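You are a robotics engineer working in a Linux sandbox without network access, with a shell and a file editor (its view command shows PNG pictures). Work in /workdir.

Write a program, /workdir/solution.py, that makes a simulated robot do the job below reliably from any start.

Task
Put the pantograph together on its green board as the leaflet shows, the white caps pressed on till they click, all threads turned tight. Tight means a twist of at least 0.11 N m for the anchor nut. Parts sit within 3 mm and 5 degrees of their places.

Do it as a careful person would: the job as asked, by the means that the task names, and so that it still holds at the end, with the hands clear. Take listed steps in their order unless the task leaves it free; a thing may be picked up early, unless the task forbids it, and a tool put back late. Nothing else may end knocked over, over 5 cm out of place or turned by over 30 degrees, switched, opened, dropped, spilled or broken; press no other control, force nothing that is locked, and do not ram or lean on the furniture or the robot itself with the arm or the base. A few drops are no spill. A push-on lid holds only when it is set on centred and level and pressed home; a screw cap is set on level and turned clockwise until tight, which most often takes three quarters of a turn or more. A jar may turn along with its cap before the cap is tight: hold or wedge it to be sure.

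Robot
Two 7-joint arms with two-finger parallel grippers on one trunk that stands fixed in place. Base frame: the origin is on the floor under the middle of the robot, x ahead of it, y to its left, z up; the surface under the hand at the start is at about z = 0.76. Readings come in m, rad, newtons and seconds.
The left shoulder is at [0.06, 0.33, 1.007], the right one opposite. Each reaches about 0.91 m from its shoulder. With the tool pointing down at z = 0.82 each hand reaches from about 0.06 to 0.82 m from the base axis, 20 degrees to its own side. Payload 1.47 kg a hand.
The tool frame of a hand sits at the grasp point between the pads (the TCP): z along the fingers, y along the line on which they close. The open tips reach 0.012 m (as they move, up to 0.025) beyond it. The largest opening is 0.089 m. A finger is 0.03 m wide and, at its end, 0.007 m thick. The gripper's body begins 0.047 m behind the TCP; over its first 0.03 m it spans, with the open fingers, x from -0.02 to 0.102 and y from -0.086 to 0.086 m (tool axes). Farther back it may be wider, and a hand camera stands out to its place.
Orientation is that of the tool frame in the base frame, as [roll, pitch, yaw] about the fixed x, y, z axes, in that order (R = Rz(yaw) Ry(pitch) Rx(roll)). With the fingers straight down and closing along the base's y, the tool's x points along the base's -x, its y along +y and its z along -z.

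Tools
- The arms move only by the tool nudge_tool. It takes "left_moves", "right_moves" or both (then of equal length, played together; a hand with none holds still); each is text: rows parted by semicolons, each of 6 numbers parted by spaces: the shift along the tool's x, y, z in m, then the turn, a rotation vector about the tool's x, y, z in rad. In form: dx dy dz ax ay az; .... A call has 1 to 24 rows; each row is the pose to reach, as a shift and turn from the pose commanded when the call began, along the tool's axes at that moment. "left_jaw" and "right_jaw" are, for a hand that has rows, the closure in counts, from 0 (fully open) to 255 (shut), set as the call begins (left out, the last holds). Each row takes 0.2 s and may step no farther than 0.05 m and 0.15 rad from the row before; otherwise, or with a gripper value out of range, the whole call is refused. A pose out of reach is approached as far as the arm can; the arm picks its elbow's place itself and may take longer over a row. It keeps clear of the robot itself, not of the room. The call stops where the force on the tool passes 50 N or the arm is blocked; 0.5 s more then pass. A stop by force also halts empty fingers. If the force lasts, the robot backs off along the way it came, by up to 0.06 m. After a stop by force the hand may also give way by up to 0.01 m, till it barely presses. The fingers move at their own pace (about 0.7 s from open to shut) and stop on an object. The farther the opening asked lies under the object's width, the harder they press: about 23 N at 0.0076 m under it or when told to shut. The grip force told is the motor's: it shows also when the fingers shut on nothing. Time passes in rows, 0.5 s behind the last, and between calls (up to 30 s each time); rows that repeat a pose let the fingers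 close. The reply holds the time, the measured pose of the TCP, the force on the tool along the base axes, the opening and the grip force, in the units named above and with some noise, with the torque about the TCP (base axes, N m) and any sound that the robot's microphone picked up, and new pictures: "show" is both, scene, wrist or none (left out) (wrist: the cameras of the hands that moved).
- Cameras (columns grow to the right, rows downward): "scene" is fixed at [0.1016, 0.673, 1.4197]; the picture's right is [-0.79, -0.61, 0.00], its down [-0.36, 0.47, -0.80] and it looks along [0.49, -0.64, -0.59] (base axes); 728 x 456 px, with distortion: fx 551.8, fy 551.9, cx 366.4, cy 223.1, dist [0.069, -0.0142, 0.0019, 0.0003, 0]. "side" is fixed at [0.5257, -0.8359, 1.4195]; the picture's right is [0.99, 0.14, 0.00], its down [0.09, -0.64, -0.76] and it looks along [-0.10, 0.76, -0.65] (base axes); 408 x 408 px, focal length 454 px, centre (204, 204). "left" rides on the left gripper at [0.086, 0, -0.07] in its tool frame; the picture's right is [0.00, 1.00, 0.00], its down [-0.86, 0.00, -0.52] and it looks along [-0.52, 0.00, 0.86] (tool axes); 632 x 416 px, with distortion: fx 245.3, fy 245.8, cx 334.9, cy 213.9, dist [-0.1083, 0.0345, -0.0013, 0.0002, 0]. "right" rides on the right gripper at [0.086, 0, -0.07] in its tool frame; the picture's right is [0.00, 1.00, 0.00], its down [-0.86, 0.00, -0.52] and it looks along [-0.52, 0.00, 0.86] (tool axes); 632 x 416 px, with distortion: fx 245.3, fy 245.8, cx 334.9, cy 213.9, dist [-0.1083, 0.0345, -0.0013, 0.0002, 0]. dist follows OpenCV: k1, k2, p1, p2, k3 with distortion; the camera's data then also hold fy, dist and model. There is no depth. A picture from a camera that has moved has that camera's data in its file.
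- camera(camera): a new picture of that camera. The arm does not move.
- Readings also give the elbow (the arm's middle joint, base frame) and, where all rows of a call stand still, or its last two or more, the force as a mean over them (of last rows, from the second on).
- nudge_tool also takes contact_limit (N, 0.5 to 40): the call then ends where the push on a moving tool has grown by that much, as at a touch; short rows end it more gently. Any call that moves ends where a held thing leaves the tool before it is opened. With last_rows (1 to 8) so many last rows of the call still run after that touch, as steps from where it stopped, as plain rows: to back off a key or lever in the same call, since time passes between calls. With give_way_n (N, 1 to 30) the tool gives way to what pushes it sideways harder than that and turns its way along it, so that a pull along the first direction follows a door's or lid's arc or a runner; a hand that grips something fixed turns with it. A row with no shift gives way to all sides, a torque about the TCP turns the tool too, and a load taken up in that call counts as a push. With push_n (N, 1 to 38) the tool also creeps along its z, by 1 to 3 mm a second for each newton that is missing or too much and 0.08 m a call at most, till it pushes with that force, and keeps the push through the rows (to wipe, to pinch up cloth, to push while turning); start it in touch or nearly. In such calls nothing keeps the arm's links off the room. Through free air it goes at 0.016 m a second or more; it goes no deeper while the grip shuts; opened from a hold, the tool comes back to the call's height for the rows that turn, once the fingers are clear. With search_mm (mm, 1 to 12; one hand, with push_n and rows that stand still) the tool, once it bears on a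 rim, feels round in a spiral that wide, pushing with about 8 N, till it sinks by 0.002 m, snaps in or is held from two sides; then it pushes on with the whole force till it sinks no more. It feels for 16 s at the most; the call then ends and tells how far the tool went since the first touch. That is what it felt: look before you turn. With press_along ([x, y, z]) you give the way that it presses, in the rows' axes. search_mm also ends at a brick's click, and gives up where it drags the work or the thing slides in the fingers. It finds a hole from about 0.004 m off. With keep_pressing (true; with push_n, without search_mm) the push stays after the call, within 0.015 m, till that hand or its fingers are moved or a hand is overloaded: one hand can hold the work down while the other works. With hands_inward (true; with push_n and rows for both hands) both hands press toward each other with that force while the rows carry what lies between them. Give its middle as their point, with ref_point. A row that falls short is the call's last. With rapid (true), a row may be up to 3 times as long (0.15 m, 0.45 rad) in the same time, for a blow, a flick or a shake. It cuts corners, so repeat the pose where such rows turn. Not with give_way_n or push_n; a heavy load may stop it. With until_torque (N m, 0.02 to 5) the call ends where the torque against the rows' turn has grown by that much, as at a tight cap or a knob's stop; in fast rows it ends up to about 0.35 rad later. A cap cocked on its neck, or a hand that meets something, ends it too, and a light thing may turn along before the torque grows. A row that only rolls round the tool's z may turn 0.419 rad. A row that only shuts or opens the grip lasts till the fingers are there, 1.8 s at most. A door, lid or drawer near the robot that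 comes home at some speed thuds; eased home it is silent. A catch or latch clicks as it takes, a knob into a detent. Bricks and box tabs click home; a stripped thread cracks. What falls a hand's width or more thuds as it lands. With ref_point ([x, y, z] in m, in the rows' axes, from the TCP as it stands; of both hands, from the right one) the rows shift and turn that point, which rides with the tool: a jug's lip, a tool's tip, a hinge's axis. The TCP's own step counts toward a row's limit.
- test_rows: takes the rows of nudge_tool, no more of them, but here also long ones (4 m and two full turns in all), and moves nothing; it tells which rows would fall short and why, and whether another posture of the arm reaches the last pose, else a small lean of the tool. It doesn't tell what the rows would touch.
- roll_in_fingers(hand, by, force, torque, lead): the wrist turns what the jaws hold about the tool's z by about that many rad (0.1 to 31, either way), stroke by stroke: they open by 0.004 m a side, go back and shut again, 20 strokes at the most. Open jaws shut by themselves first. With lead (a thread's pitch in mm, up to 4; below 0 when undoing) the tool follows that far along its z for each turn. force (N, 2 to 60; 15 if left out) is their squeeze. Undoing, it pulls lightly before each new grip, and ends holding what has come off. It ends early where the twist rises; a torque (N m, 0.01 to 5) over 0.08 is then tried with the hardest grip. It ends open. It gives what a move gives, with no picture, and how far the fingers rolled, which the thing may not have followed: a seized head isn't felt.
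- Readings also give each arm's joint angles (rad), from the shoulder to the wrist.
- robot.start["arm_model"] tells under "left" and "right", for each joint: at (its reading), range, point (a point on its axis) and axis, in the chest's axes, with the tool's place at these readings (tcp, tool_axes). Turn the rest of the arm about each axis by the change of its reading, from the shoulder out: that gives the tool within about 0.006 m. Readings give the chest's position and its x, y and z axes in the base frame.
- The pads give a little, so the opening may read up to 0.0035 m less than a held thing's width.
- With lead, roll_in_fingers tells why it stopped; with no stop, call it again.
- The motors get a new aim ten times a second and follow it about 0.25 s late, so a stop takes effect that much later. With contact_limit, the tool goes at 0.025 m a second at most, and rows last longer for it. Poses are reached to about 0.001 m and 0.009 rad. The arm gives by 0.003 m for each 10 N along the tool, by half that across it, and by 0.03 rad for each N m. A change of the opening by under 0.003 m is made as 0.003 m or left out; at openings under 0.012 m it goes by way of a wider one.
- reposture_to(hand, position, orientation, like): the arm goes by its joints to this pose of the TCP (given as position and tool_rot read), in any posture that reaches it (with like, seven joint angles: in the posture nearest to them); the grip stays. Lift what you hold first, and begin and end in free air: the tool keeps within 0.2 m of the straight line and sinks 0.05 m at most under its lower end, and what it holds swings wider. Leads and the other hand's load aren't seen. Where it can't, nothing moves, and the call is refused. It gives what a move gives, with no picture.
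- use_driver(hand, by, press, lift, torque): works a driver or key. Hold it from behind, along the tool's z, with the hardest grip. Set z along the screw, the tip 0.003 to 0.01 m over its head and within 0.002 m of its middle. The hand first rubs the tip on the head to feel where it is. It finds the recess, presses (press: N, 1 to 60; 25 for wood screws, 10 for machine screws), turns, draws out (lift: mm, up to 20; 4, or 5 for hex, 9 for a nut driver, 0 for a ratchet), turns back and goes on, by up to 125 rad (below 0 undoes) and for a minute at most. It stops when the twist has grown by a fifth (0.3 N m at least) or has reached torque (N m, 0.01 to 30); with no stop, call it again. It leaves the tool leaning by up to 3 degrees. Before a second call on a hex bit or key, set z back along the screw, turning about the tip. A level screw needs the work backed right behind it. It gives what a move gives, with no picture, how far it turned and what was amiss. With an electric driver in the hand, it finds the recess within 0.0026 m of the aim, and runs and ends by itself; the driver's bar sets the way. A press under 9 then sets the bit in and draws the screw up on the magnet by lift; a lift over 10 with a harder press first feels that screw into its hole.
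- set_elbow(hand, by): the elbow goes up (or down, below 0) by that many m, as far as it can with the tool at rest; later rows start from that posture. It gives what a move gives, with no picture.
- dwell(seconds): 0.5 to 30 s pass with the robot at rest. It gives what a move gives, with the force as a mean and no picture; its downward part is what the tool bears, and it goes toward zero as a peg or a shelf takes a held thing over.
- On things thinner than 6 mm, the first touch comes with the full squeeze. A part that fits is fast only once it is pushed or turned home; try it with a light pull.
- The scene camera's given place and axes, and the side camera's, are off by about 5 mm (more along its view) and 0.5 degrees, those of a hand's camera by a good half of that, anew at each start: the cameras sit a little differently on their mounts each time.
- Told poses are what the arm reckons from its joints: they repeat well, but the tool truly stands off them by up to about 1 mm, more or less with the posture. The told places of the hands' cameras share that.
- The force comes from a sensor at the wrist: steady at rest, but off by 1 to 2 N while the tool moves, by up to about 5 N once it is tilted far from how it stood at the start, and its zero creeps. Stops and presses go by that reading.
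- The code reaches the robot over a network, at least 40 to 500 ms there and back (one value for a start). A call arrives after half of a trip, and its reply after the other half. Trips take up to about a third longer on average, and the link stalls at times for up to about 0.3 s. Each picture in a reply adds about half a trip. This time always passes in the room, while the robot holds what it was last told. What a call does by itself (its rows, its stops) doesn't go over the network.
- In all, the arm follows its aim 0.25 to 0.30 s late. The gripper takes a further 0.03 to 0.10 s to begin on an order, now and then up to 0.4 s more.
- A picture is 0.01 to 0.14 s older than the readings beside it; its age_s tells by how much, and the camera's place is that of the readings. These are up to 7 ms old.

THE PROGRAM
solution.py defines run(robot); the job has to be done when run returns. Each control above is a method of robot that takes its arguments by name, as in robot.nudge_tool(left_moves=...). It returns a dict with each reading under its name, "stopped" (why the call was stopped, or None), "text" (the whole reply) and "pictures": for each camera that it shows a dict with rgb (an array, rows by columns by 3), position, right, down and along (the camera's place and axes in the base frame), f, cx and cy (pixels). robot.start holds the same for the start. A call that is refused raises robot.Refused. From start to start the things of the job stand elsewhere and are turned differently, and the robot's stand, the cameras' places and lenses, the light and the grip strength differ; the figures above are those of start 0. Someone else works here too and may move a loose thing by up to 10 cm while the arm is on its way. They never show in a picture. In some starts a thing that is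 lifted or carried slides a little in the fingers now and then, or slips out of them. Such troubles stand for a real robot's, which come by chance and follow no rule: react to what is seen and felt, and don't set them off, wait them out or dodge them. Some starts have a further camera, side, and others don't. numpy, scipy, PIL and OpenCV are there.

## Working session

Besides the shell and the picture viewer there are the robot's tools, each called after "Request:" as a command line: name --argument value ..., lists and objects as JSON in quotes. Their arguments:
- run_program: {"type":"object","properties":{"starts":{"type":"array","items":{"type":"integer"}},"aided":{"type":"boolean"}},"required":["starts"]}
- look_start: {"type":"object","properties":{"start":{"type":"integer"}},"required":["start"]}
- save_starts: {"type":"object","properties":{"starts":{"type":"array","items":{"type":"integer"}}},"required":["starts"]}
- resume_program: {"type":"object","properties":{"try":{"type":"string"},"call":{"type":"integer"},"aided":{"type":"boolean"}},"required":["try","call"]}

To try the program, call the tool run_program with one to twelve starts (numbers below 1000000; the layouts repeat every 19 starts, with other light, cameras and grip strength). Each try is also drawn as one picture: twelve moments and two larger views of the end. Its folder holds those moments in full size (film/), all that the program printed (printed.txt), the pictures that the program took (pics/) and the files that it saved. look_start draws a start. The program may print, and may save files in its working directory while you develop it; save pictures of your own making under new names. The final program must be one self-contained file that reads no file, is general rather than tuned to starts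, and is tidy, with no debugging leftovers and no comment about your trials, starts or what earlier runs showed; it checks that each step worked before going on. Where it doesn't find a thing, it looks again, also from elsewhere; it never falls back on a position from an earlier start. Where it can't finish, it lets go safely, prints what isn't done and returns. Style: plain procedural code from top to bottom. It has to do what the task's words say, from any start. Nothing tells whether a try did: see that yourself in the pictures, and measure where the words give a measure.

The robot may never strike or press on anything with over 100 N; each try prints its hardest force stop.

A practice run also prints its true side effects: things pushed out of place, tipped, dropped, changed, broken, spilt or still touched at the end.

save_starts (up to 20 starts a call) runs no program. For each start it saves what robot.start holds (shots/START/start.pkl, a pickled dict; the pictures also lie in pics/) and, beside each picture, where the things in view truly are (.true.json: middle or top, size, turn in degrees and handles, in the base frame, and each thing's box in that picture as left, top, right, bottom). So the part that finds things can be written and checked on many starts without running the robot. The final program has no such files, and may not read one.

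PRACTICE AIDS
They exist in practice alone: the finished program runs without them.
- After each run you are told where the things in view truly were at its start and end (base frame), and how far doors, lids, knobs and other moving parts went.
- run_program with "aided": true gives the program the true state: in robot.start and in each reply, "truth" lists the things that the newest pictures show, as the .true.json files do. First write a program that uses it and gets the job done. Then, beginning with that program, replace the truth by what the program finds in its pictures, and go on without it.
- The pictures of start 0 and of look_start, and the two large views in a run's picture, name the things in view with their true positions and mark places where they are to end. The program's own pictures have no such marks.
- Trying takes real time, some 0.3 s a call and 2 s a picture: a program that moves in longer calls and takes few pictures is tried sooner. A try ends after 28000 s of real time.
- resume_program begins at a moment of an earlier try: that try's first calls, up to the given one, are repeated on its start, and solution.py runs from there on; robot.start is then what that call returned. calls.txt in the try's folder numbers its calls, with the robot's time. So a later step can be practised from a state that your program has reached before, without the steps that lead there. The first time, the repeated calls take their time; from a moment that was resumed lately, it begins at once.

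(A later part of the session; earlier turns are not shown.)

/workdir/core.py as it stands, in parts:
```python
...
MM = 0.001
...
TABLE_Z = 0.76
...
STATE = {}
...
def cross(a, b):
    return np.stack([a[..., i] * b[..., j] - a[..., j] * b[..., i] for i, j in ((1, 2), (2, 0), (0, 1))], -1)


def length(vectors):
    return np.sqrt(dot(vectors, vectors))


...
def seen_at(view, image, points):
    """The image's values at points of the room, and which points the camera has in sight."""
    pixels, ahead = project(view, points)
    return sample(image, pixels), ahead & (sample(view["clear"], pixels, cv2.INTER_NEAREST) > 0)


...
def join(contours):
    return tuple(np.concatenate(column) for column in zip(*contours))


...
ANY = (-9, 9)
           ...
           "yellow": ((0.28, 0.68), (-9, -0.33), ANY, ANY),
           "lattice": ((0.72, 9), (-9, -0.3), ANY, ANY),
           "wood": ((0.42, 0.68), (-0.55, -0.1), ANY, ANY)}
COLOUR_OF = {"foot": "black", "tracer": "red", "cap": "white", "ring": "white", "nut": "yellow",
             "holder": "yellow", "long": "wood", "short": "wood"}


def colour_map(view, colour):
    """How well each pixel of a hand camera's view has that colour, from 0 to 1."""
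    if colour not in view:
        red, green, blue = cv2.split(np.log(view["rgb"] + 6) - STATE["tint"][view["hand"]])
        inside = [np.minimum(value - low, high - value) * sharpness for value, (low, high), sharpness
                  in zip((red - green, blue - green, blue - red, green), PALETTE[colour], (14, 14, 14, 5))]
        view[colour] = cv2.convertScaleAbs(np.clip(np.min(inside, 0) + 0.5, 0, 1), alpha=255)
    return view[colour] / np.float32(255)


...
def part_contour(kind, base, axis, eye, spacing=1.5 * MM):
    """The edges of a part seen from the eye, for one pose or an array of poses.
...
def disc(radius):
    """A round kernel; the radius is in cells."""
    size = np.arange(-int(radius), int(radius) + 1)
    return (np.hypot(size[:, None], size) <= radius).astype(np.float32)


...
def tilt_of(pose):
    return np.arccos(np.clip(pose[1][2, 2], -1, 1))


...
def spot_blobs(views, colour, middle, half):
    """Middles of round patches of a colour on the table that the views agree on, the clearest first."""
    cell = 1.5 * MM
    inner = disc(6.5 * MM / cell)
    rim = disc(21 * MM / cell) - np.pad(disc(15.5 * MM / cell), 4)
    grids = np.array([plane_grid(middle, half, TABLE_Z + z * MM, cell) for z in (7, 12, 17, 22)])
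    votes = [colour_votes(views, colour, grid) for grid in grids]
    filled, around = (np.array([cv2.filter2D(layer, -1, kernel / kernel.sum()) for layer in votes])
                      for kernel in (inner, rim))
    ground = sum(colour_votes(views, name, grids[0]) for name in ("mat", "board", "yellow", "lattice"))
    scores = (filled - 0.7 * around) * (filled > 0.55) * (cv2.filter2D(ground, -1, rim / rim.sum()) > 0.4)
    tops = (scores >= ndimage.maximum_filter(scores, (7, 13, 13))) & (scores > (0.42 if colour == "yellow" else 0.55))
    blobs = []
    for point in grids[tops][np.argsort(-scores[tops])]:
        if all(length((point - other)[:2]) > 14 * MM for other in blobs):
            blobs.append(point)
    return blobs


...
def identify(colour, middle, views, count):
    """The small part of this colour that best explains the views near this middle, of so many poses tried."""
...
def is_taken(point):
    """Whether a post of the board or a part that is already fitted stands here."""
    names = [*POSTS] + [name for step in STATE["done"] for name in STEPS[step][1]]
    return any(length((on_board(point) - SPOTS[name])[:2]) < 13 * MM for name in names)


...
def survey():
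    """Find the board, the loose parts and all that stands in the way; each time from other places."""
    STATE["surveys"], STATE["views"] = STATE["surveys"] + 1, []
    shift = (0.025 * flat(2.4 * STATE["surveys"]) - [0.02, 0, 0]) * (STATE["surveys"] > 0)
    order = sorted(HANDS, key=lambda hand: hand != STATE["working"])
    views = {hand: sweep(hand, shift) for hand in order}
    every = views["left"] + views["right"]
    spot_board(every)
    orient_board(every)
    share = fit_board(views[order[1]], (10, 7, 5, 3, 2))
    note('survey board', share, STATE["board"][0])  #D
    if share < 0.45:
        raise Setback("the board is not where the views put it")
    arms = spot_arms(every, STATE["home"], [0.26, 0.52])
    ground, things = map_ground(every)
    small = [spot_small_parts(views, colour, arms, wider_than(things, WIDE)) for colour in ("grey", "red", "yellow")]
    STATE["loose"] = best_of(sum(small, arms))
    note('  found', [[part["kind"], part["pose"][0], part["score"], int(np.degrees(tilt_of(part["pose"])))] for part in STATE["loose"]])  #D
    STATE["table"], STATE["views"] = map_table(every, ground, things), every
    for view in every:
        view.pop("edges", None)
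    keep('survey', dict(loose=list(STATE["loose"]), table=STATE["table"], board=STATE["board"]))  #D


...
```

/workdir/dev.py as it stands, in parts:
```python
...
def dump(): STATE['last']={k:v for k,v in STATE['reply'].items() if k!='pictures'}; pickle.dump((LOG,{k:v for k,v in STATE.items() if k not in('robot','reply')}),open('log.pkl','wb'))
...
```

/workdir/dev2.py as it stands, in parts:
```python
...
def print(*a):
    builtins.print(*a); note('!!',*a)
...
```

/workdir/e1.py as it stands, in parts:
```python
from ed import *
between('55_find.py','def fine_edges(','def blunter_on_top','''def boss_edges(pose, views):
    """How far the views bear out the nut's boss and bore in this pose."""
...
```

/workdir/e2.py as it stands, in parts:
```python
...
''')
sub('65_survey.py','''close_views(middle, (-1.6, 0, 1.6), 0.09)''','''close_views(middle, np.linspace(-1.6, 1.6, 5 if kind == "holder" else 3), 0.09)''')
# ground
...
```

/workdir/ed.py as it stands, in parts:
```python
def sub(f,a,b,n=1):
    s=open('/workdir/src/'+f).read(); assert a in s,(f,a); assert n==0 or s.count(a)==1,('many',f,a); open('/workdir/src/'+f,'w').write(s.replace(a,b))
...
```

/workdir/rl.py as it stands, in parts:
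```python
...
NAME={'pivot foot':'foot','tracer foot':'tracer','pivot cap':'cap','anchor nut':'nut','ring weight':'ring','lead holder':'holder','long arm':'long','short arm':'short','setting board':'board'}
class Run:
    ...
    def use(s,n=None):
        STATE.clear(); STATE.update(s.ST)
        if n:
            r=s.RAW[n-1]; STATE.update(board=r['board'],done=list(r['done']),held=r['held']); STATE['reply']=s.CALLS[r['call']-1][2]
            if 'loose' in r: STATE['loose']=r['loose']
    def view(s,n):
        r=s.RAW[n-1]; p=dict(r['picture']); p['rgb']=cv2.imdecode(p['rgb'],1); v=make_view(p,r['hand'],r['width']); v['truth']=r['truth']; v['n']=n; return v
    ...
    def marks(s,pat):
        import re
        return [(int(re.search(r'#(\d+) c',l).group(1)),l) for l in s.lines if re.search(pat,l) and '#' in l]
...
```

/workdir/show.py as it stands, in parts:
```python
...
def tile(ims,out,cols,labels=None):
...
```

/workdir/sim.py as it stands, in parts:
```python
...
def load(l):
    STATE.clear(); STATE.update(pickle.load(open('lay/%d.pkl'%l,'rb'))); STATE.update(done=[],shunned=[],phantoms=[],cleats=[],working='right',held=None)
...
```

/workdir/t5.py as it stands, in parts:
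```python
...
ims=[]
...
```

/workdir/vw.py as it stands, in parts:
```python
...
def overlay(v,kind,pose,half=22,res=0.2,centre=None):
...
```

```bash
cd /workdir; cat > ny2.py <<'E'
from rl import *
D=pickle.load(open('ny0.pkl','rb'))+pickle.load(open('ny1.pkl','rb'))
def sc(c,k1,k2,clip=True):
    kind,i,p,e,F,gap,n=c
    sp=F[1]-k2*F[3]
    return e+0.5*(F[0]-k1*F[2]-(max(sp,0) if clip else sp))-min(0.15,0.03*max(0,gap/MM-1.5))
for k1,k2 in ((0,0),(1,1),(1.6,1.6),(2,1.6),(1.6,2),(2,2),(2.5,2),(3,3)):
  for mode in ('survey','close'):
    tr=[];fa=[];wrong=[]
    for r,s,n,m,T,B in D:
        if m!=mode: continue
        best={}
        for mid,C in B:
            if not C: continue
            c=max(C,key=lambda c:sc(c,k1,k2)); x=sc(c,k1,k2)
            near=[k for k,t in T.items() if t and length(c[2][0]-t['centre'])<0.012]
            if not near: fa.append((round(x,2),r,s,n))
            elif c[0]!=near[0]: wrong.append((round(x,2),r,s,n))
            else: best[c[0]]=max(best.get(c[0],0),x)
        for k,t in T.items():
            if t and (mode=='survey' or k in best): tr.append((round(best.get(k,0),2),k[0],s,n))
    tr.sort(); fa.sort(reverse=True)
    print(k1,k2,mode,len(tr),'true',[(float(a),b,c) for a,b,c,d in tr[:8]],'\n      false',len(fa),[(float(a),c) for a,b,c,d in fa[:6]],'wrong',[(float(a),c) for a,b,c,d in sorted(wrong)[::-1][:4]])
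E
python3 ny2.py
```

```text
0 0 survey 96 true [(0.62, 'n', 95), (0.65, 'n', 95), (0.65, 'n', 95), (0.66, 'n', 95), (0.75, 'n', 95), (0.75, 'n', 95), (0.76, 'n', 76), (0.77, 'n', 57)] 
      false 43 [(0.78, 75), (0.77, 72), (0.77, 66), (0.76, 90), (0.73, 85), (0.73, 78)] wrong []
0 0 close 120 true [(0.68, 'n', 95), (0.73, 'n', 57), (0.74, 'n', 76), (0.78, 'n', 71), (0.78, 'n', 84), (0.79, 'n', 80), (0.8, 'n', 70), (0.82, 'n', 65)] 
      false 44 [(0.57, 86), (0.53, 65), (0.53, 67), (0.52, 84), (0.52, 65), (0.5, 95)] wrong [(0.61, 95)]
1 1 survey 96 true [(0.0, 'n', 95), (0.0, 'n', 95), (0.0, 'n', 95), (0.0, 'n', 95), (0.75, 'n', 95), (0.77, 'n', 95), (0.79, 'n', 57), (0.8, 'n', 76)] 
      false 43 [(0.7, 66), (0.68, 90), (0.67, 70), (0.66, 72), (0.66, 73), (0.66, 75)] wrong [(0.74, 95), (0.72, 95), (0.69, 95), (0.66, 95)]
1 1 close 120 true [(0.66, 'n', 95), (0.71, 'n', 57), (0.71, 'n', 76), (0.79, 'n', 80), (0.8, 'n', 70), (0.82, 'n', 70), (0.83, 'n', 71), (0.87, 'n', 79)] 
      false 44 [(0.49, 86), (0.47, 65), (0.46, 94), (0.46, 84), (0.45, 65), (0.44, 79)] wrong [(0.62, 95)]
1.6 1.6 survey 96 true [(0.0, 'n', 95), (0.0, 'n', 95), (0.0, 'n', 95), (0.0, 'n', 95), (0.69, 'n', 95), (0.7, 'n', 95), (0.73, 'n', 57), (0.75, 'n', 76)] 
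      false 43 [(0.65, 95), (0.65, 95), (0.65, 66), (0.63, 95), (0.63, 73), (0.62, 95)] wrong [(0.73, 95), (0.69, 95), (0.66, 95), (0.64, 95)]
1.6 1.6 close 117 true [(0.79, 'n', 80), (0.8, 'n', 70), (0.82, 'n', 70), (0.82, 'n', 71), (0.85, 'n', 84), (0.87, 'n', 79), (0.88, 'n', 60), (0.89, 'n', 65)] 
      false 44 [(0.41, 86), (0.4, 94), (0.38, 65), (0.37, 79), (0.36, 84), (0.36, 65)] wrong [(0.64, 95), (0.64, 76), (0.64, 57), (0.6, 95)]
2 1.6 survey 96 true [(0.0, 'n', 76), (0.0, 'n', 95), (0.0, 'n', 95), (0.0, 'n', 95), (0.0, 'n', 95), (0.65, 'n', 95), (0.65, 'n', 95), (0.69, 'n', 57)] 
      false 43 [(0.65, 95), (0.65, 95), (0.63, 95), (0.62, 95), (0.62, 66), (0.61, 95)] wrong [(0.73, 76), (0.72, 95), (0.68, 95), (0.64, 95)]
2 1.6 close 117 true [(0.79, 'n', 80), (0.8, 'n', 70), (0.81, 'n', 71), (0.82, 'n', 70), (0.83, 'n', 84), (0.87, 'n', 65), (0.87, 'n', 79), (0.88, 'n', 60)] 
      false 44 [(0.35, 94), (0.35, 86), (0.32, 79), (0.32, 65), (0.31, 84), (0.3, 67)] wrong [(0.64, 76), (0.64, 57), (0.63, 95), (0.59, 95)]
1.6 2 survey 96 true [(0.0, 'n', 95), (0.0, 'n', 95), (0.0, 'n', 95), (0.0, 'n', 95), (0.69, 'n', 95), (0.7, 'n', 95), (0.73, 'n', 57), (0.75, 'n', 76)] 
      false 43 [(0.65, 95), (0.65, 95), (0.65, 66), (0.63, 95), (0.63, 73), (0.62, 95)] wrong [(0.73, 95), (0.69, 95), (0.66, 95), (0.64, 95)]
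1.6 2 close 117 true [(0.79, 'n', 80), (0.8, 'n', 70), (0.82, 'n', 70), (0.82, 'n', 71), (0.85, 'n', 84), (0.87, 'n', 79), (0.88, 'n', 60), (0.89, 'n', 65)] 
      false 44 [(0.41, 86), (0.4, 94), (0.38, 65), (0.37, 79), (0.36, 84), (0.36, 65)] wrong [(0.64, 95), (0.64, 76), (0.64, 57), (0.6, 95)]
2 2 survey 96 true [(0.0, 'n', 76), (0.0, 'n', 95), (0.0, 'n', 95), (0.0, 'n', 95), (0.0, 'n', 95), (0.65, 'n', 95), (0.65, 'n', 95), (0.69, 'n', 57)] 
      false 43 [(0.65, 95), (0.65, 95), (0.63, 95), (0.62, 95), (0.62, 66), (0.61, 95)] wrong [(0.73, 76), (0.72, 95), (0.68, 95), (0.64, 95)]
2 2 close 117 true [(0.79, 'n', 80), (0.8, 'n', 70), (0.81, 'n', 71), (0.82, 'n', 70), (0.83, 'n', 84), (0.87, 'n', 65), (0.87, 'n', 79), (0.88, 'n', 60)] 
      false 44 [(0.35, 94), (0.35, 86), (0.32, 79), (0.32, 65), (0.31, 84), (0.3, 67)] wrong [(0.64, 76), (0.64, 57), (0.63, 95), (0.59, 95)]
2.5 2 survey 96 true [(0.0, 'n', 57), (0.0, 'n', 76), (0.0, 'n', 95), (0.0, 'n', 95), (0.0, 'n', 95), (0.0, 'n', 95), (0.0, 'n', 95), (0.0, 'n', 95)] 
      false 44 [(0.65, 95), (0.65, 95), (0.63, 95), (0.63, 95), (0.62, 95), (0.61, 95)] wrong [(0.72, 76), (0.71, 95), (0.67, 95), (0.66, 57)]
2.5 2 close 117 true [(0.79, 'n', 71), (0.79, 'n', 80), (0.8, 'n', 70), (0.81, 'n', 84), (0.82, 'n', 70), (0.86, 'n', 65), (0.87, 'n', 79), (0.88, 'n', 60)] 
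      false 44 [(0.3, 94), (0.28, 86), (0.28, 84), (0.27, 69), (0.26, 88), (0.26, 70)] wrong [(0.63, 76), (0.63, 57), (0.62, 95), (0.58, 95)]
3 3 survey 96 true [(0.0, 'n', 57), (0.0, 'n', 76), (0.0, 'n', 95), (0.0, 'n', 95), (0.0, 'n', 95), (0.0, 'n', 95), (0.0, 'n', 95), (0.0, 'n', 95)] 
      false 44 [(0.65, 95), (0.65, 95), (0.63, 95), (0.62, 95), (0.62, 95), (0.61, 95)] wrong [(0.72, 76), (0.7, 95), (0.66, 95), (0.64, 57)]
3 3 close 117 true [(0.78, 'n', 71), (0.79, 'n', 80), (0.79, 'n', 84), (0.8, 'n', 70), (0.82, 'n', 70), (0.84, 'n', 65), (0.87, 'n', 79), (0.87, 'n', 94)] 
      false 44 [(0.27, 69), (0.26, 88), (0.26, 84), (0.24, 94), (0.24, 86), (0.24, 77)] wrong [(0.62, 95), (0.62, 76), (0.62, 57), (0.57, 95)]
```

```bash
cd /workdir; cat > ny3.py <<'E'
from rl import *
np.set_printoptions(precision=2,suppress=True,linewidth=200)
D=pickle.load(open('ny0.pkl','rb'))+pickle.load(open('ny1.pkl','rb'))
def sc(c):
    kind,i,p,e,F,gap,n=c
    return e+0.5*(F[0]-F[1])-min(0.15,0.03*max(0,gap/MM-1.5))
rows=[]
for r,s,n,m,T,B in D:
    for mid,C in B:
        if not C: continue
        c=max(C,key=sc)
        near=[k for k,t in T.items() if t and length(c[2][0]-t['centre'])<0.012]
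        if sc(c)<0.86 and (near or sc(c)>0.66): rows.append((bool(near),m,sc(c),s,n,c[0],c[3],c[4],c[6],np.degrees(tilt_of(c[2])),c[2][0]))
for x in sorted(rows,key=lambda x:x[:3]): print(x[0],x[1],'%.2f'%x[2],x[3],x[4],x[5],'e%.2f'%x[6],x[7][:4],x[8],int(x[9]),(x[10]*1000).round())
R=Run(42,95); R.use(218); ims=[]
for n in (218,219,220,177,178):
    v=R.view(n); pose=(np.array([0.5405,-0.2075,0.77]),np.eye(3))
    ims.append(overlay(v,None,pose,half=30,res=0.2))
for c in ('yellow','lattice'):
  for n in (218,219,220,177,178):
    v=R.view(n); m=colour_map(v,c); v['rgb']=np.repeat(m[...,None],3,2)*200+10
    ims.append(overlay(v,None,pose,half=30,res=0.2))
tile(ims,'v/a.png',5)
E
python3 ny3.py
```

```text
False survey 0.66 87 32 nut e0.50 [0.43 0.1  0.34 0.4 ] 3 99 [636.  16. 770.]
False survey 0.66 93 32 nut e0.57 [0.32 0.13 0.28 0.22] 2 48 [ 747. -377.  776.]
False survey 0.67 70 32 nut e0.52 [0.43 0.13 0.27 0.41] 2 110 [889. -46. 778.]
False survey 0.67 89 32 nut e0.60 [0.32 0.18 0.24 0.23] 2 51 [ 902. -274.  784.]
False survey 0.68 77 32 nut e0.54 [0.41 0.08 0.28 0.45] 2 123 [ 416. -607.  769.]
False survey 0.68 73 32 nut e0.60 [0.3  0.08 0.11 0.42] 2 128 [ 786. -433.  774.]
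False survey 0.70 65 32 nut e0.51 [0.48 0.12 0.29 0.6 ] 2 86 [ 761. -202.  770.]
False survey 0.70 73 32 nut e0.57 [0.46 0.17 0.28 0.44] 2 130 [ 842. -225.  775.]
False survey 0.71 63 32 nut e0.52 [0.41 0.04 0.27 0.54] 2 117 [ 691. -516.  770.]
False survey 0.72 70 32 nut e0.59 [0.35 0.08 0.17 0.48] 2 115 [ 896. -227.  777.]
False survey 0.73 78 32 nut e0.57 [0.41 0.1  0.35 0.36] 3 64 [377.   2. 778.]
False survey 0.73 85 32 nut e0.65 [0.52 0.06 0.25 0.57] 2 128 [ 726. -229.  762.]
False survey 0.76 90 32 nut e0.69 [0.5  0.04 0.25 0.58] 2 128 [ 928. -179.  760.]
False survey 0.77 72 32 nut e0.62 [0.47 0.03 0.25 0.45] 2 130 [ 761. -238.  767.]
False survey 0.77 66 32 nut e0.73 [0.42 0.04 0.18 0.54] 2 130 [ 727. -229.  759.]
False survey 0.78 75 32 nut e0.60 [0.44 0.08 0.31 0.58] 2 72 [529.   2. 777.]
True close 0.61 95 220 holder e0.35 [0.62 0.1  0.15 0.39] 3 127 [ 541. -208.  775.]
True close 0.68 95 255 nut e0.52 [0.54 0.22 0.26 0.39] 3 90 [ 541. -207.  770.]
True close 0.73 57 177 nut e0.56 [0.55 0.21 0.26 0.42] 3 91 [ 540. -206.  771.]
True close 0.74 76 165 nut e0.56 [0.55 0.21 0.26 0.43] 3 90 [ 540. -207.  770.]
True close 0.78 84 160 nut e0.62 [0.58 0.25 0.07 0.53] 3 0 [ 383. -258.  769.]
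True close 0.78 71 238 nut e0.59 [0.55 0.16 0.05 0.38] 3 2 [541. -76. 774.]
True close 0.79 80 160 nut e0.49 [0.6 0.  0.  0. ] 3 5 [ 694. -251.  774.]
True close 0.80 70 180 nut e0.50 [0.61 0.   0.   0.  ] 3 4 [593.  -3. 781.]
True close 0.82 70 175 nut e0.53 [0.58 0.   0.   0.  ] 3 3 [ 717. -202.  776.]
True close 0.82 65 162 nut e0.66 [0.56 0.25 0.07 0.52] 3 0 [ 383. -257.  769.]
True close 0.83 70 192 holder e0.57 [0.89 0.37 0.01 0.41] 5 89 [ 528. -146.  768.]
True close 0.85 94 158 nut e0.55 [0.8  0.2  0.05 0.4 ] 3 0 [ 477. -393.  769.]
True survey 0.62 95 32 nut e0.41 [0.59 0.17 0.15 0.38] 8 115 [ 541. -211.  772.]
True survey 0.65 95 201 nut e0.41 [0.67 0.2  0.16 0.36] 8 107 [ 542. -211.  772.]
True survey 0.65 95 185 nut e0.44 [0.59 0.16 0.14 0.32] 8 52 [ 543. -212.  775.]
True survey 0.66 95 236 nut e0.42 [0.62 0.16 0.18 0.33] 7 118 [ 544. -211.  771.]
True survey 0.75 95 252 nut e0.56 [0.61 0.23 0.22 0.41] 7 85 [ 541. -206.  770.]
True survey 0.75 95 217 nut e0.57 [0.65 0.28 0.24 0.43] 7 86 [ 541. -207.  770.]
True survey 0.76 76 32 nut e0.58 [0.63 0.28 0.19 0.39] 6 92 [ 540. -207.  770.]
True survey 0.77 57 32 nut e0.59 [0.62 0.26 0.21 0.43] 8 85 [ 540. -206.  770.]
```

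View /workdir/v/a.png

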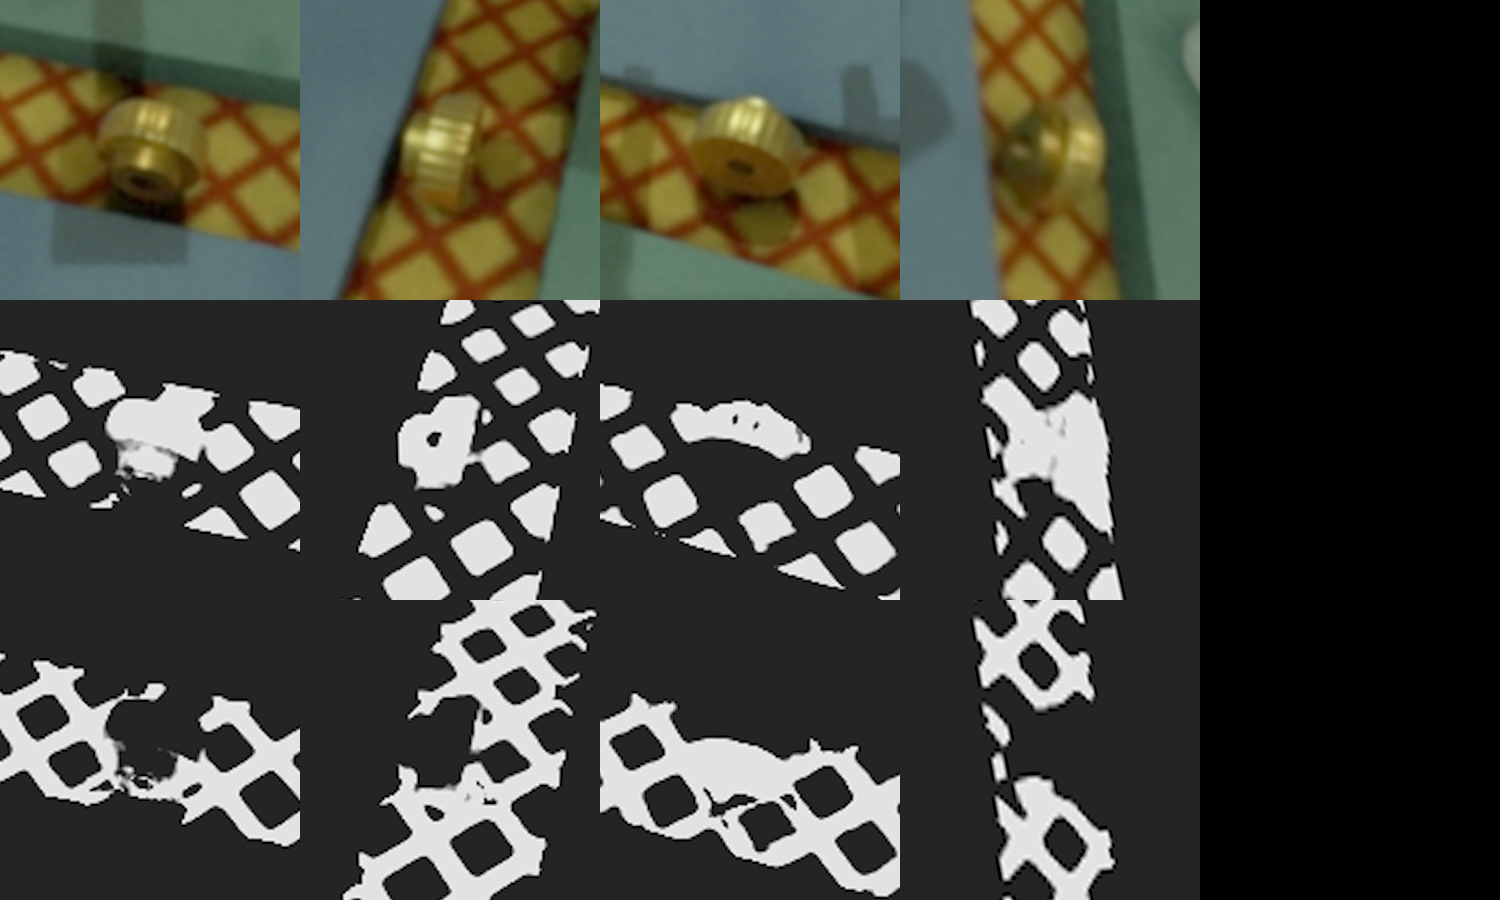

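```bash
cd /workdir; cat > ny4.py <<'E'
from rl import *
R=Run(42,95); R.use(218); ims=[]
pose=(np.array([0.5405,-0.2075,0.77]),np.eye(3))
def brass(v,hi=1.1,r1=2.5,r2=4.5,t=0.2):
    red, green, blue = cv2.split(np.log(v["rgb"] + 6) - STATE["tint"][v["hand"]])
    px=(v['place'][2]-TABLE_Z)/v['focal'][0]
    k=lambda r:disc(max(r*MM/px,1.5)).astype(np.uint8)
    rg=red-green
    ridge=cv2.morphologyEx(rg,cv2.MORPH_TOPHAT,k(r1))
    w=np.clip(np.min([rg-0.28,hi-rg,-0.33-(blue-green),t-ridge],0)*14+0.5,0,1)
    return rg,ridge,w,cv2.morphologyEx(w,cv2.MORPH_OPEN,k(r2))
ns=(218,219,220,177,178,179,180,182)
rows=[[],[],[],[],[]]
for n in ns:
    v=R.view(n); rg,ridge,w,b=brass(v)
    rows[0].append(overlay(v,None,pose,half=30,res=0.3))
    for i,m in enumerate((cv2.applyColorMap(np.clip(rg/1.6*255,0,255).astype(np.uint8),cv2.COLORMAP_JET)[...,::-1].astype(np.float32),np.clip(ridge*400,0,255),w*200,b*200)):
        u=dict(v); u['rgb']=(np.repeat(m[...,None],3,2) if m.ndim==2 else m).astype(np.float32)+5
        rows[i+1].append(overlay(u,None,pose,half=30,res=0.3))
    print(n,length(v['place']-pose[0]),v['place'][2]-TABLE_Z)
tile(sum(rows,[]),'v/a.png',8)
E
python3 ny4.py
```

```text
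218 0.1266954481324354 0.11873551615175681
219 0.12757187299158393 0.1183369561410137
220 0.12664721796567546 0.11783583804079045
177 0.27963412155339173 0.19695029133335606
178 0.3454730206954226 0.22226655164270015
179 0.3484565602024918 0.22254741498633823
180 0.4783815974566296 0.20264095901386037
182 0.47714215542148564 0.21265626478527933
```

View /workdir/v/a.png

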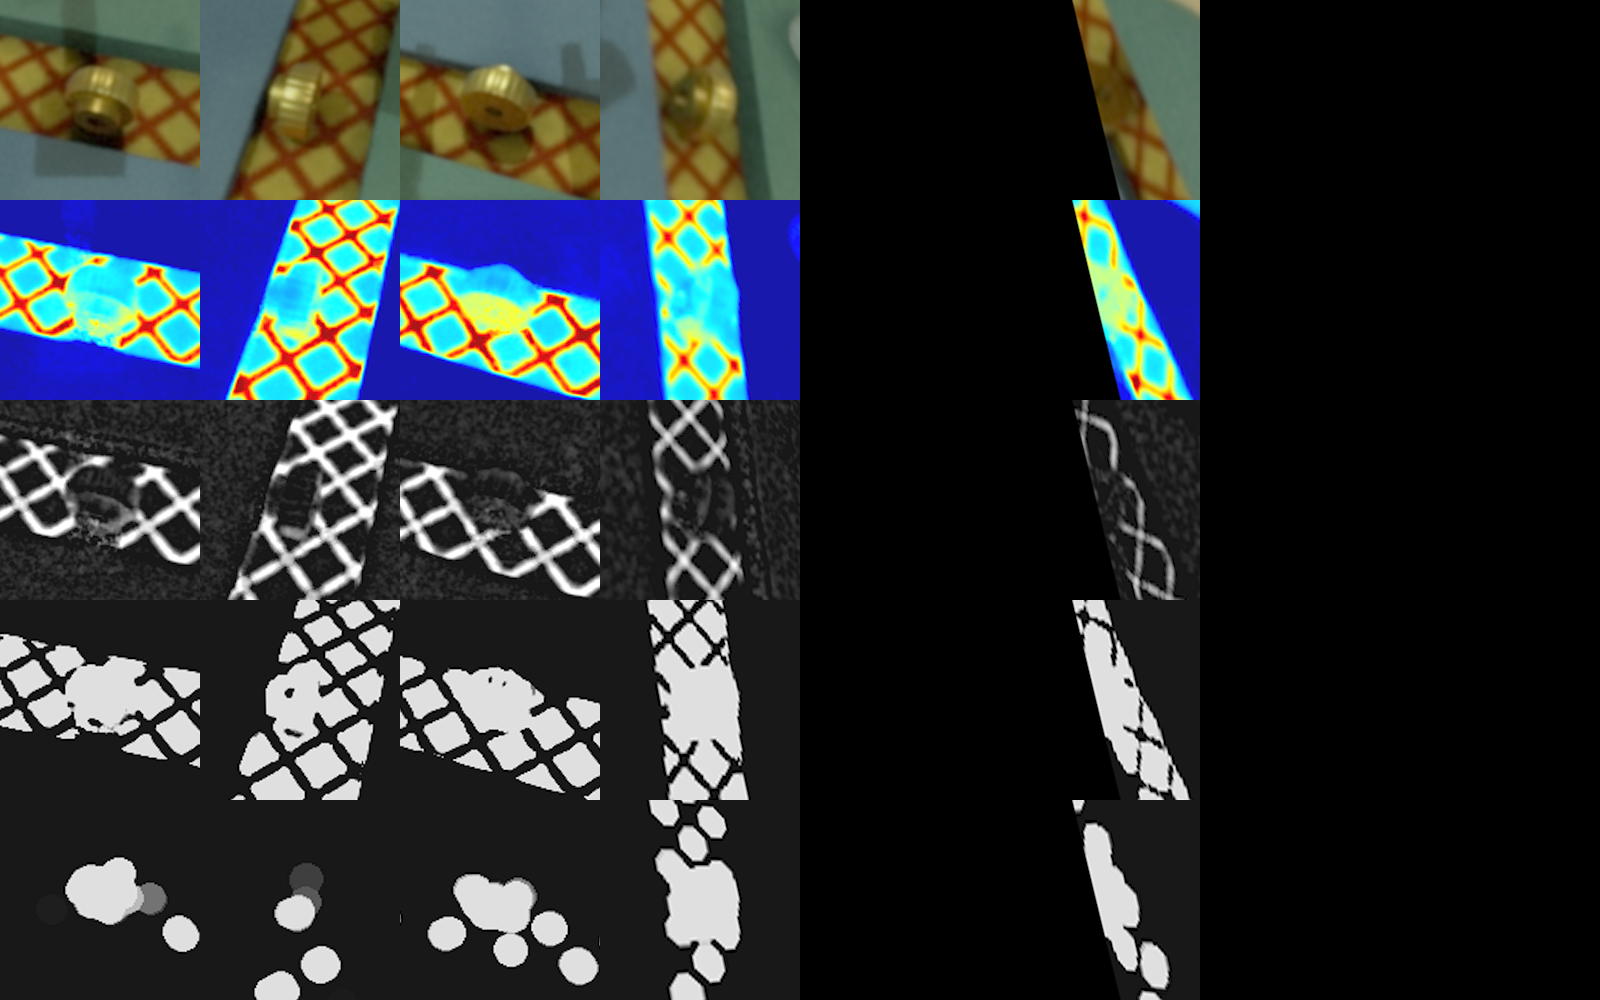

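```bash
cd /workdir; cat > e.py <<'E'
from ed import *
sub('25_colour.py','''           "lattice": (''','''           "brass": ((0.28, 1.1), (-9, -0.33), ANY, ANY),
           "lattice": (''')
sub('25_colour.py','''"nut": "yellow",
             "holder": "yellow",''','''"nut": "brass",
             "holder": "brass",''')
sub('25_colour.py','''        view[colour] = cv2.convertScaleAbs''','''        if colour == "brass":
            inside.append(0.5 - KK * near_lines(view, red - green))
        view[colour] = cv2.convertScaleAbs''')
sub('25_colour.py','''def colour_map(view, colour):''','''KK, T0, SG = 5, 0.12, 2.0


def near_lines(view, redness):
    """The share of thin red lines round each pixel. They alone tell the yellow cloth from brass."""
    pixel = (view["place"][2] - TABLE_Z) / view["focal"][0]
    redness = cv2.GaussianBlur(redness, (0, 0), 0.5 * MM / pixel)
    ridges = cv2.morphologyEx(redness, cv2.MORPH_TOPHAT, disc(max(3 * MM / pixel, 2.3)).astype(np.uint8))
    return cv2.GaussianBlur(np.clip((ridges - T0) / 0.1, 0, 1), (0, 0), SG * MM / pixel)


def colour_map(view, colour):''')
sub('55_find.py','if colour == "yellow" else','if colour == "brass" else')
sub('65_survey.py','("grey", "red", "yellow")','("grey", "red", "brass")')
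E
python3 e.py; python3 build.py dev2.py tmp_stop.py; cat off.py | head -20; cat > ny4.py <<'E'
from rl import *
import core
ims=[]
for r,s,ns,c in ((42,95,(218,219,220,177,182),[0.5405,-0.2075,0.77]),(41,84,(158,159,160,28,29),[0.383,-0.258,0.769]),(37,80,(158,159,160,28,29),[0.694,-0.251,0.774])):
    R=Run(r,s); R.use(ns[0]); pose=(np.array(c),np.eye(3)); a=[];b=[]
    for n in ns:
        v=R.view(n); a.append(overlay(v,None,pose,half=40,res=0.4))
        u=dict(v); u['rgb']=np.repeat(colour_map(v,'brass')[...,None],3,2)*200+5
        b.append(overlay(u,None,pose,half=40,res=0.4))
    ims+=a+b
tile(ims,'v/a.png',10)
E
python3 ny4.py
```

```text
import subprocess,pickle,numpy as np,cv2
subprocess.run(['python3','-c',"import glob;open('/workdir/core.py','w').write(''.join(open(f).read() for f in sorted(glob.glob('/workdir/src/*.py'))))"])
from core import *
import core
from show import tile
np.set_printoptions(precision=2,suppress=True,linewidth=170)
def init(st):
    STATE.clear()
    a=np.arctan2(0.5170,0.8560); s,c=np.sin(a),np.cos(a)
    STATE.update(reply=st,arm={h:read_arm(st,h) for h in HANDS},mount={h:np.zeros(6) for h in HANDS},table=0.76,done=set(),
      camera={h:(CAMERA_AT,np.array([[0,1,0],[-c,0,-s],[-s,0,c]])) for h in HANDS})
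def pic(view,gamma=0.7):
    return np.ascontiguousarray((255*(np.clip(view['rgb'],0,255)[:,:,::-1]/255.)**gamma).astype(np.uint8))
```

View /workdir/v/a.png

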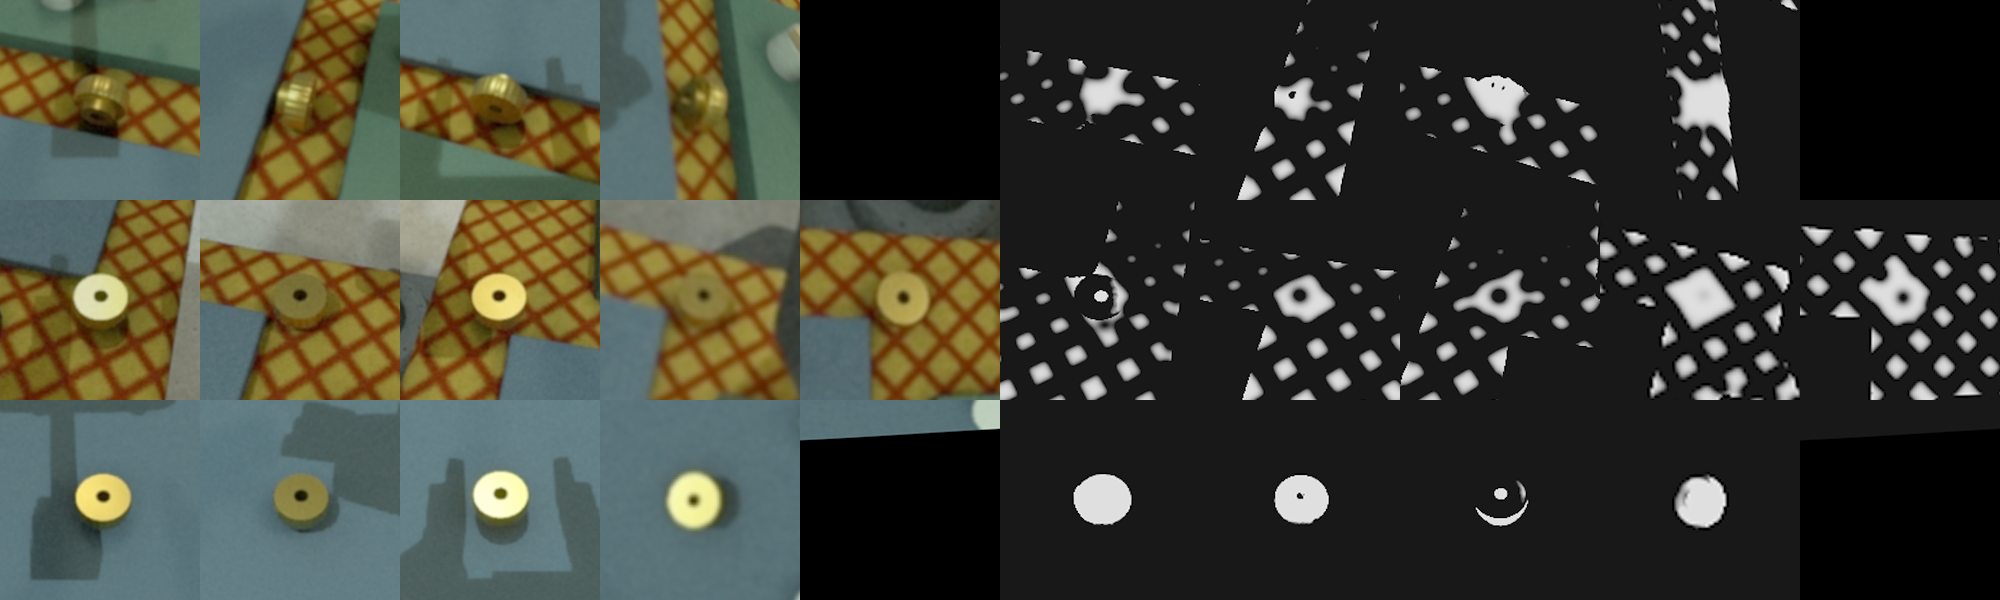

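```bash
cd /workdir; cat > ny5.py <<'E'
from rl import *
import re,core
D=pickle.load(open('ny0.pkl','rb'))+pickle.load(open('ny1.pkl','rb'))
def sc(c): return c[3]+0.5*(c[4][0]-c[4][1])
P=[];cur=None;SET=[]
for r,s,n,m,T,B in D:
    if cur!=(r,s): R=Run(r,s); cur=(r,s)
    R.use(n)
    if m=='close':
        k=[l for q,l in R.marks('^inspect (nut|holder)') if q==n][0].split()[1]
        ns=range(n-(2 if k=='nut' else 4),n+1)
    else: continue
    vs=[R.view(q) for q in ns]
    C=[c for c in B[0][1] if c[0]==k]
    if not C: continue
    c=max(C,key=sc); origin,axes=c[2]
    for view in vs:
        points, _, outwards, _, outline = part_contour(k, origin, axes[:, 2], view["place"], 2 * MM)
        body = outline & (length(cross(points - origin, axes[:, 2])) > 5 * MM)
        points, outwards = points[body], outwards[body]
        inside = np.r_[points - 2.5 * MM * outwards, (points + origin) / 2]
        rgb,ok=seen_at(view,view['rgb'],inside); L=np.log(rgb[ok]+6)-STATE['tint'][view['hand']]
        P.append(np.c_[L[:,0]-L[:,1],L[:,2]-L[:,1],L[:,1],rgb[ok],np.full(len(L),k=='nut')])
P=np.concatenate(P); np.save('brass.npy',P)
for nm,Q in (('nut',P[P[:,6]==1]),('holder',P[P[:,6]==0])):
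  for a,b in ((-9,-0.8),(-0.8,-0.4),(-0.4,0),(0,0.4),(0.4,0.7),(0.7,0.9),(0.9,1.1),(1.1,9)):
    q=Q[(Q[:,2]>a)&(Q[:,2]<=b)]
    if len(q): print(nm,a,b,'%.3f'%(len(q)/len(Q)),'rg',np.percentile(q[:,0],[3,25,50,75,97]),'bg',np.percentile(q[:,1],[3,25,50,75,97]),'red',np.percentile(q[:,3],[25,75]).round())
q=P[P[:,3]>240]; print(len(q)/len(P),'rg',np.percentile(q[:,0],[3,25,50,75,97]),'bg',np.percentile(q[:,1],[3,25,50,75,97]),'b-r raw',np.percentile(q[:,5]/q[:,3],[3,25,50,75,97]))
E
python3 ny5.py
```

```text
nut -9 -0.8 0.031 rg [0.31 0.47 0.76 0.92 0.99] bg [-1.44 -1.19 -1.   -0.82 -0.44] red [29. 46.]
nut -0.8 -0.4 0.091 rg [0.25 0.35 0.44 0.62 0.9 ] bg [-1.65 -1.17 -0.87 -0.61 -0.47] red [42. 61.]
nut -0.4 0 0.192 rg [0.4  0.5  0.53 0.57 0.67] bg [-1.09 -0.88 -0.78 -0.73 -0.58] red [74. 93.]
nut 0 0.4 0.250 rg [0.45 0.5  0.51 0.53 0.59] bg [-0.83 -0.74 -0.72 -0.69 -0.6 ] red [ 98. 124.]
nut 0.4 0.7 0.089 rg [0.41 0.5  0.55 0.56 0.59] bg [-0.8  -0.77 -0.74 -0.64 -0.29] red [155. 194.]
nut 0.7 0.9 0.114 rg [0.37 0.4  0.45 0.53 0.57] bg [-0.76 -0.71 -0.59 -0.31  0.24] red [222. 254.]
nut 0.9 1.1 0.188 rg [0.36 0.39 0.41 0.47 0.56] bg [-0.74 -0.61 -0.36  0.    0.26] red [241. 255.]
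nut 1.1 9 0.045 rg [0.33 0.39 0.41 0.42 0.45] bg [-0.48 -0.3  -0.18 -0.08  0.04] red [247. 255.]
holder -9 -0.8 0.015 rg [0.14 0.42 0.48 0.57 0.95] bg [-1.46 -1.17 -1.   -0.66  0.  ] red [26. 39.]
holder -0.8 -0.4 0.066 rg [0.31 0.48 0.53 0.58 0.68] bg [-1.73 -1.38 -1.19 -0.94 -0.2 ] red [46. 62.]
holder -0.4 0 0.154 rg [0.38 0.48 0.53 0.57 0.63] bg [-1.86 -1.53 -1.33 -1.14 -0.24] red [70. 93.]
holder 0 0.4 0.417 rg [0.46 0.5  0.54 0.57 0.61] bg [-1.84 -1.6  -1.46 -1.23 -0.78] red [112. 141.]
holder 0.4 0.7 0.325 rg [0.45 0.48 0.49 0.5  0.54] bg [-1.76 -1.53 -1.37 -1.12 -0.53] red [149. 184.]
holder 0.7 0.9 0.023 rg [0.42 0.45 0.48 0.5  0.52] bg [-1.68 -1.41 -1.03 -0.6  -0.42] red [179. 227.]
0.09756645451141895 rg [0.36 0.38 0.41 0.46 0.55] bg [-0.75 -0.59 -0.29 -0.01  0.26] b-r raw [0.28 0.38 0.56 0.76 1.  ]
```

```bash
cd /workdir; cat > ny.py <<'E'
from rl import *
import core,sys,re
D=[]
dirs=sorted(glob.glob('runs/03[0127]_*')+glob.glob('runs/04[12]_*'))[int(sys.argv[1])::2]
for d in dirs:
    if not os.path.exists(d+'/log.pkl'): continue
    r,s=map(int,re.match(r'runs/(\d+)_start(\d+)',d).groups()); R=Run(r,s)
    for n,l in R.marks('^survey board')[:1 if s!=95 else 6]:
        R.use(n); vs=[R.view(k) for k in range(n-15,n+1) if R.RAW[k-1]['hand']=='right' and k>16]
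        T={k:next((t for v in vs for t in v['truth'] if NAME.get(t['name'])==k),None) for k in ('nut','holder')}
        blobs=[m for m in spot_blobs(vs,'brass',STATE['home']+[0,-0.25,0],[0.24,0.28]) if not is_taken(m)]
        near=lambda m:min(length((m-t['centre'])[:2]) for t in T.values() if t)
        nb=len(blobs); blobs=[m for m in blobs if near(m)<0.015]+[m for m in blobs if near(m)>=0.015][:6]
        D.append((r,s,n,'survey',T,[(m,identify('brass',m,vs,8),sum(seen_at(v,v['clear'],m[None])[1][0] for v in vs)) for m in blobs],nb))
    for n,l in R.marks('^inspect (nut|holder)'):
        R.use(n); k=l.split()[1]; vs=[R.view(k) for k in range(n-(2 if k=='nut' else 4),n+1)]
        T={k:next((t for v in vs for t in v['truth'] if NAME.get(t['name'])==k),None) for k in ('nut','holder')}
        if T[k]:
            m=np.array(T[k]['centre']); D.append((r,s,n,'close',{k:T[k]},[(m+x,identify('brass',m+x,vs,8),len(vs)) for x in [[0,0,0]]+([[0.03,0.02,0],[-0.02,-0.03,0]] if m[2]<0.7712 else [])],0))
    pickle.dump(D,open('nz%s.pkl'%sys.argv[1],'wb')); print(d,flush=True)
E
cat > ny2.py <<'E'
from rl import *
D=pickle.load(open('nz0.pkl','rb'))+pickle.load(open('nz1.pkl','rb'))
for mode in ('survey','close'):
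    tr=[];fa=[];wrong=[]
    for r,s,n,m,T,B,nb in D:
        if m!=mode: continue
        best={}
        for mid,p,nv in B:
            if not p['kind']: continue
            x=p['score']; near=[k for k,t in T.items() if t and length(p['pose'][0]-t['centre'])<0.012]
            if not near: fa.append((round(x,2),s,n,int(nv)))
            elif p['kind']!=near[0]: wrong.append((round(x,2),s,n))
            else: best[p['kind']]=max(best.get(p['kind'],0),x)
        for k,t in T.items():
            if t: tr.append((round(best.get(k,0),2),k[0],s,n))
    tr.sort(); fa.sort(reverse=True)
    f=lambda L:' '.join('%.2f:'%a[0]+','.join(map(str,a[1:])) for a in L)
    print(mode,len(tr),'true',f(tr[:16]),'\n   median',np.median([t[0] for t in tr]),'false',len(fa),f(fa[:12]),'\n   wrong',f(sorted(wrong)[::-1][:4]),'blobs',sorted([d[6] for d in D if d[3]==mode])[::5])
E
export OMP_NUM_THREADS=1 OPENBLAS_NUM_THREADS=1; (timeout 570 python3 ny.py 0 > o1.txt 2>&1 &  timeout 570 python3 ny.py 1 > o2.txt 2>&1; wait); tail -n1 o1.txt o2.txt; python3 ny2.py; grep -h "^inspect" runs/0{30,31,32,37,41,42}_*/notes.txt | awk '$4=="False"{printf "F:%s:%s ",$2,$3}'; echo; grep -h "^inspect" runs/0{30,31,32,37,41,42}_*/notes.txt | awk '$4!="False" && $2!="long" && $2!="short"{print $3,$2}' | sort -n | head -24 | tr '\n' ';'
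```

```text
==> o1.txt <==
runs/042_start97

==> o2.txt <==
runs/042_start98
survey 96 true 0.84:n,95,32 0.85:n,95,201 0.87:n,76,32 0.87:n,95,236 0.87:n,95,252 0.89:n,57,32 0.89:n,95,217 0.90:n,95,185 0.91:h,89,32 0.92:h,69,32 0.93:h,70,32 0.93:h,88,32 0.93:h,93,32 0.94:h,74,32 0.98:n,84,32 0.99:n,79,32 
   median 1.06 false 9 0.65:95,201,3 0.65:95,201,2 0.63:95,236,4 0.61:95,217,4 0.61:95,217,3 0.58:95,185,4 0.57:95,252,4 0.55:95,185,3 0.52:95,236,3 
   wrong  blobs [2, 2, 2, 2, 2, 2, 2, 2, 2, 4]
close 121 true 0.75:n,95,255 0.78:n,95,220 0.79:n,80,160 0.80:n,57,177 0.80:n,70,175 0.80:n,70,180 0.80:n,71,238 0.80:n,84,160 0.83:h,70,192 0.83:n,76,165 0.84:n,65,162 0.85:n,94,158 0.86:n,60,167 0.87:n,79,189 0.89:n,66,169 0.89:n,73,161 
   median 1.02 false 44 0.47:67,200,3 0.46:84,160,3 0.46:79,184,3 0.45:77,172,5 0.45:75,174,3 0.44:86,193,3 0.44:65,162,3 0.43:96,176,5 0.43:84,160,3 0.43:70,192,5 0.43:65,162,3 0.42:95,255,3 
   wrong  blobs [0, 0, 0, 0, 0, 0, 0, 0, 0, 0, 0, 0, 0, 0, 0, 0, 0, 0, 0, 0, 0, 0, 0, 0, 0]
F:ring:0.22 F:foot:0.25 F:tracer:0.62 F:ring:0.56 F:tracer:0.13 F:nut:0.16 F:cap:0.31 F:nut:0.17 F:foot:0.22 F:foot:0.22 F:foot:0.68 F:foot:0.67 F:foot:0.70 F:foot:0.68 F:cap:0.24 F:nut:0.71 F:nut:0.59 
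0.73 nut;0.73 nut;0.75 foot;0.78 cap;0.78 foot;0.78 nut;0.78 nut;0.79 nut;0.81 foot;0.81 nut;0.81 nut;0.82 nut;0.83 foot;0.83 foot;0.83 foot;0.83 foot;0.83 foot;0.83 holder;0.84 foot;0.84 foot;0.85 foot;0.85 nut;0.86 foot;0.86 foot;
```

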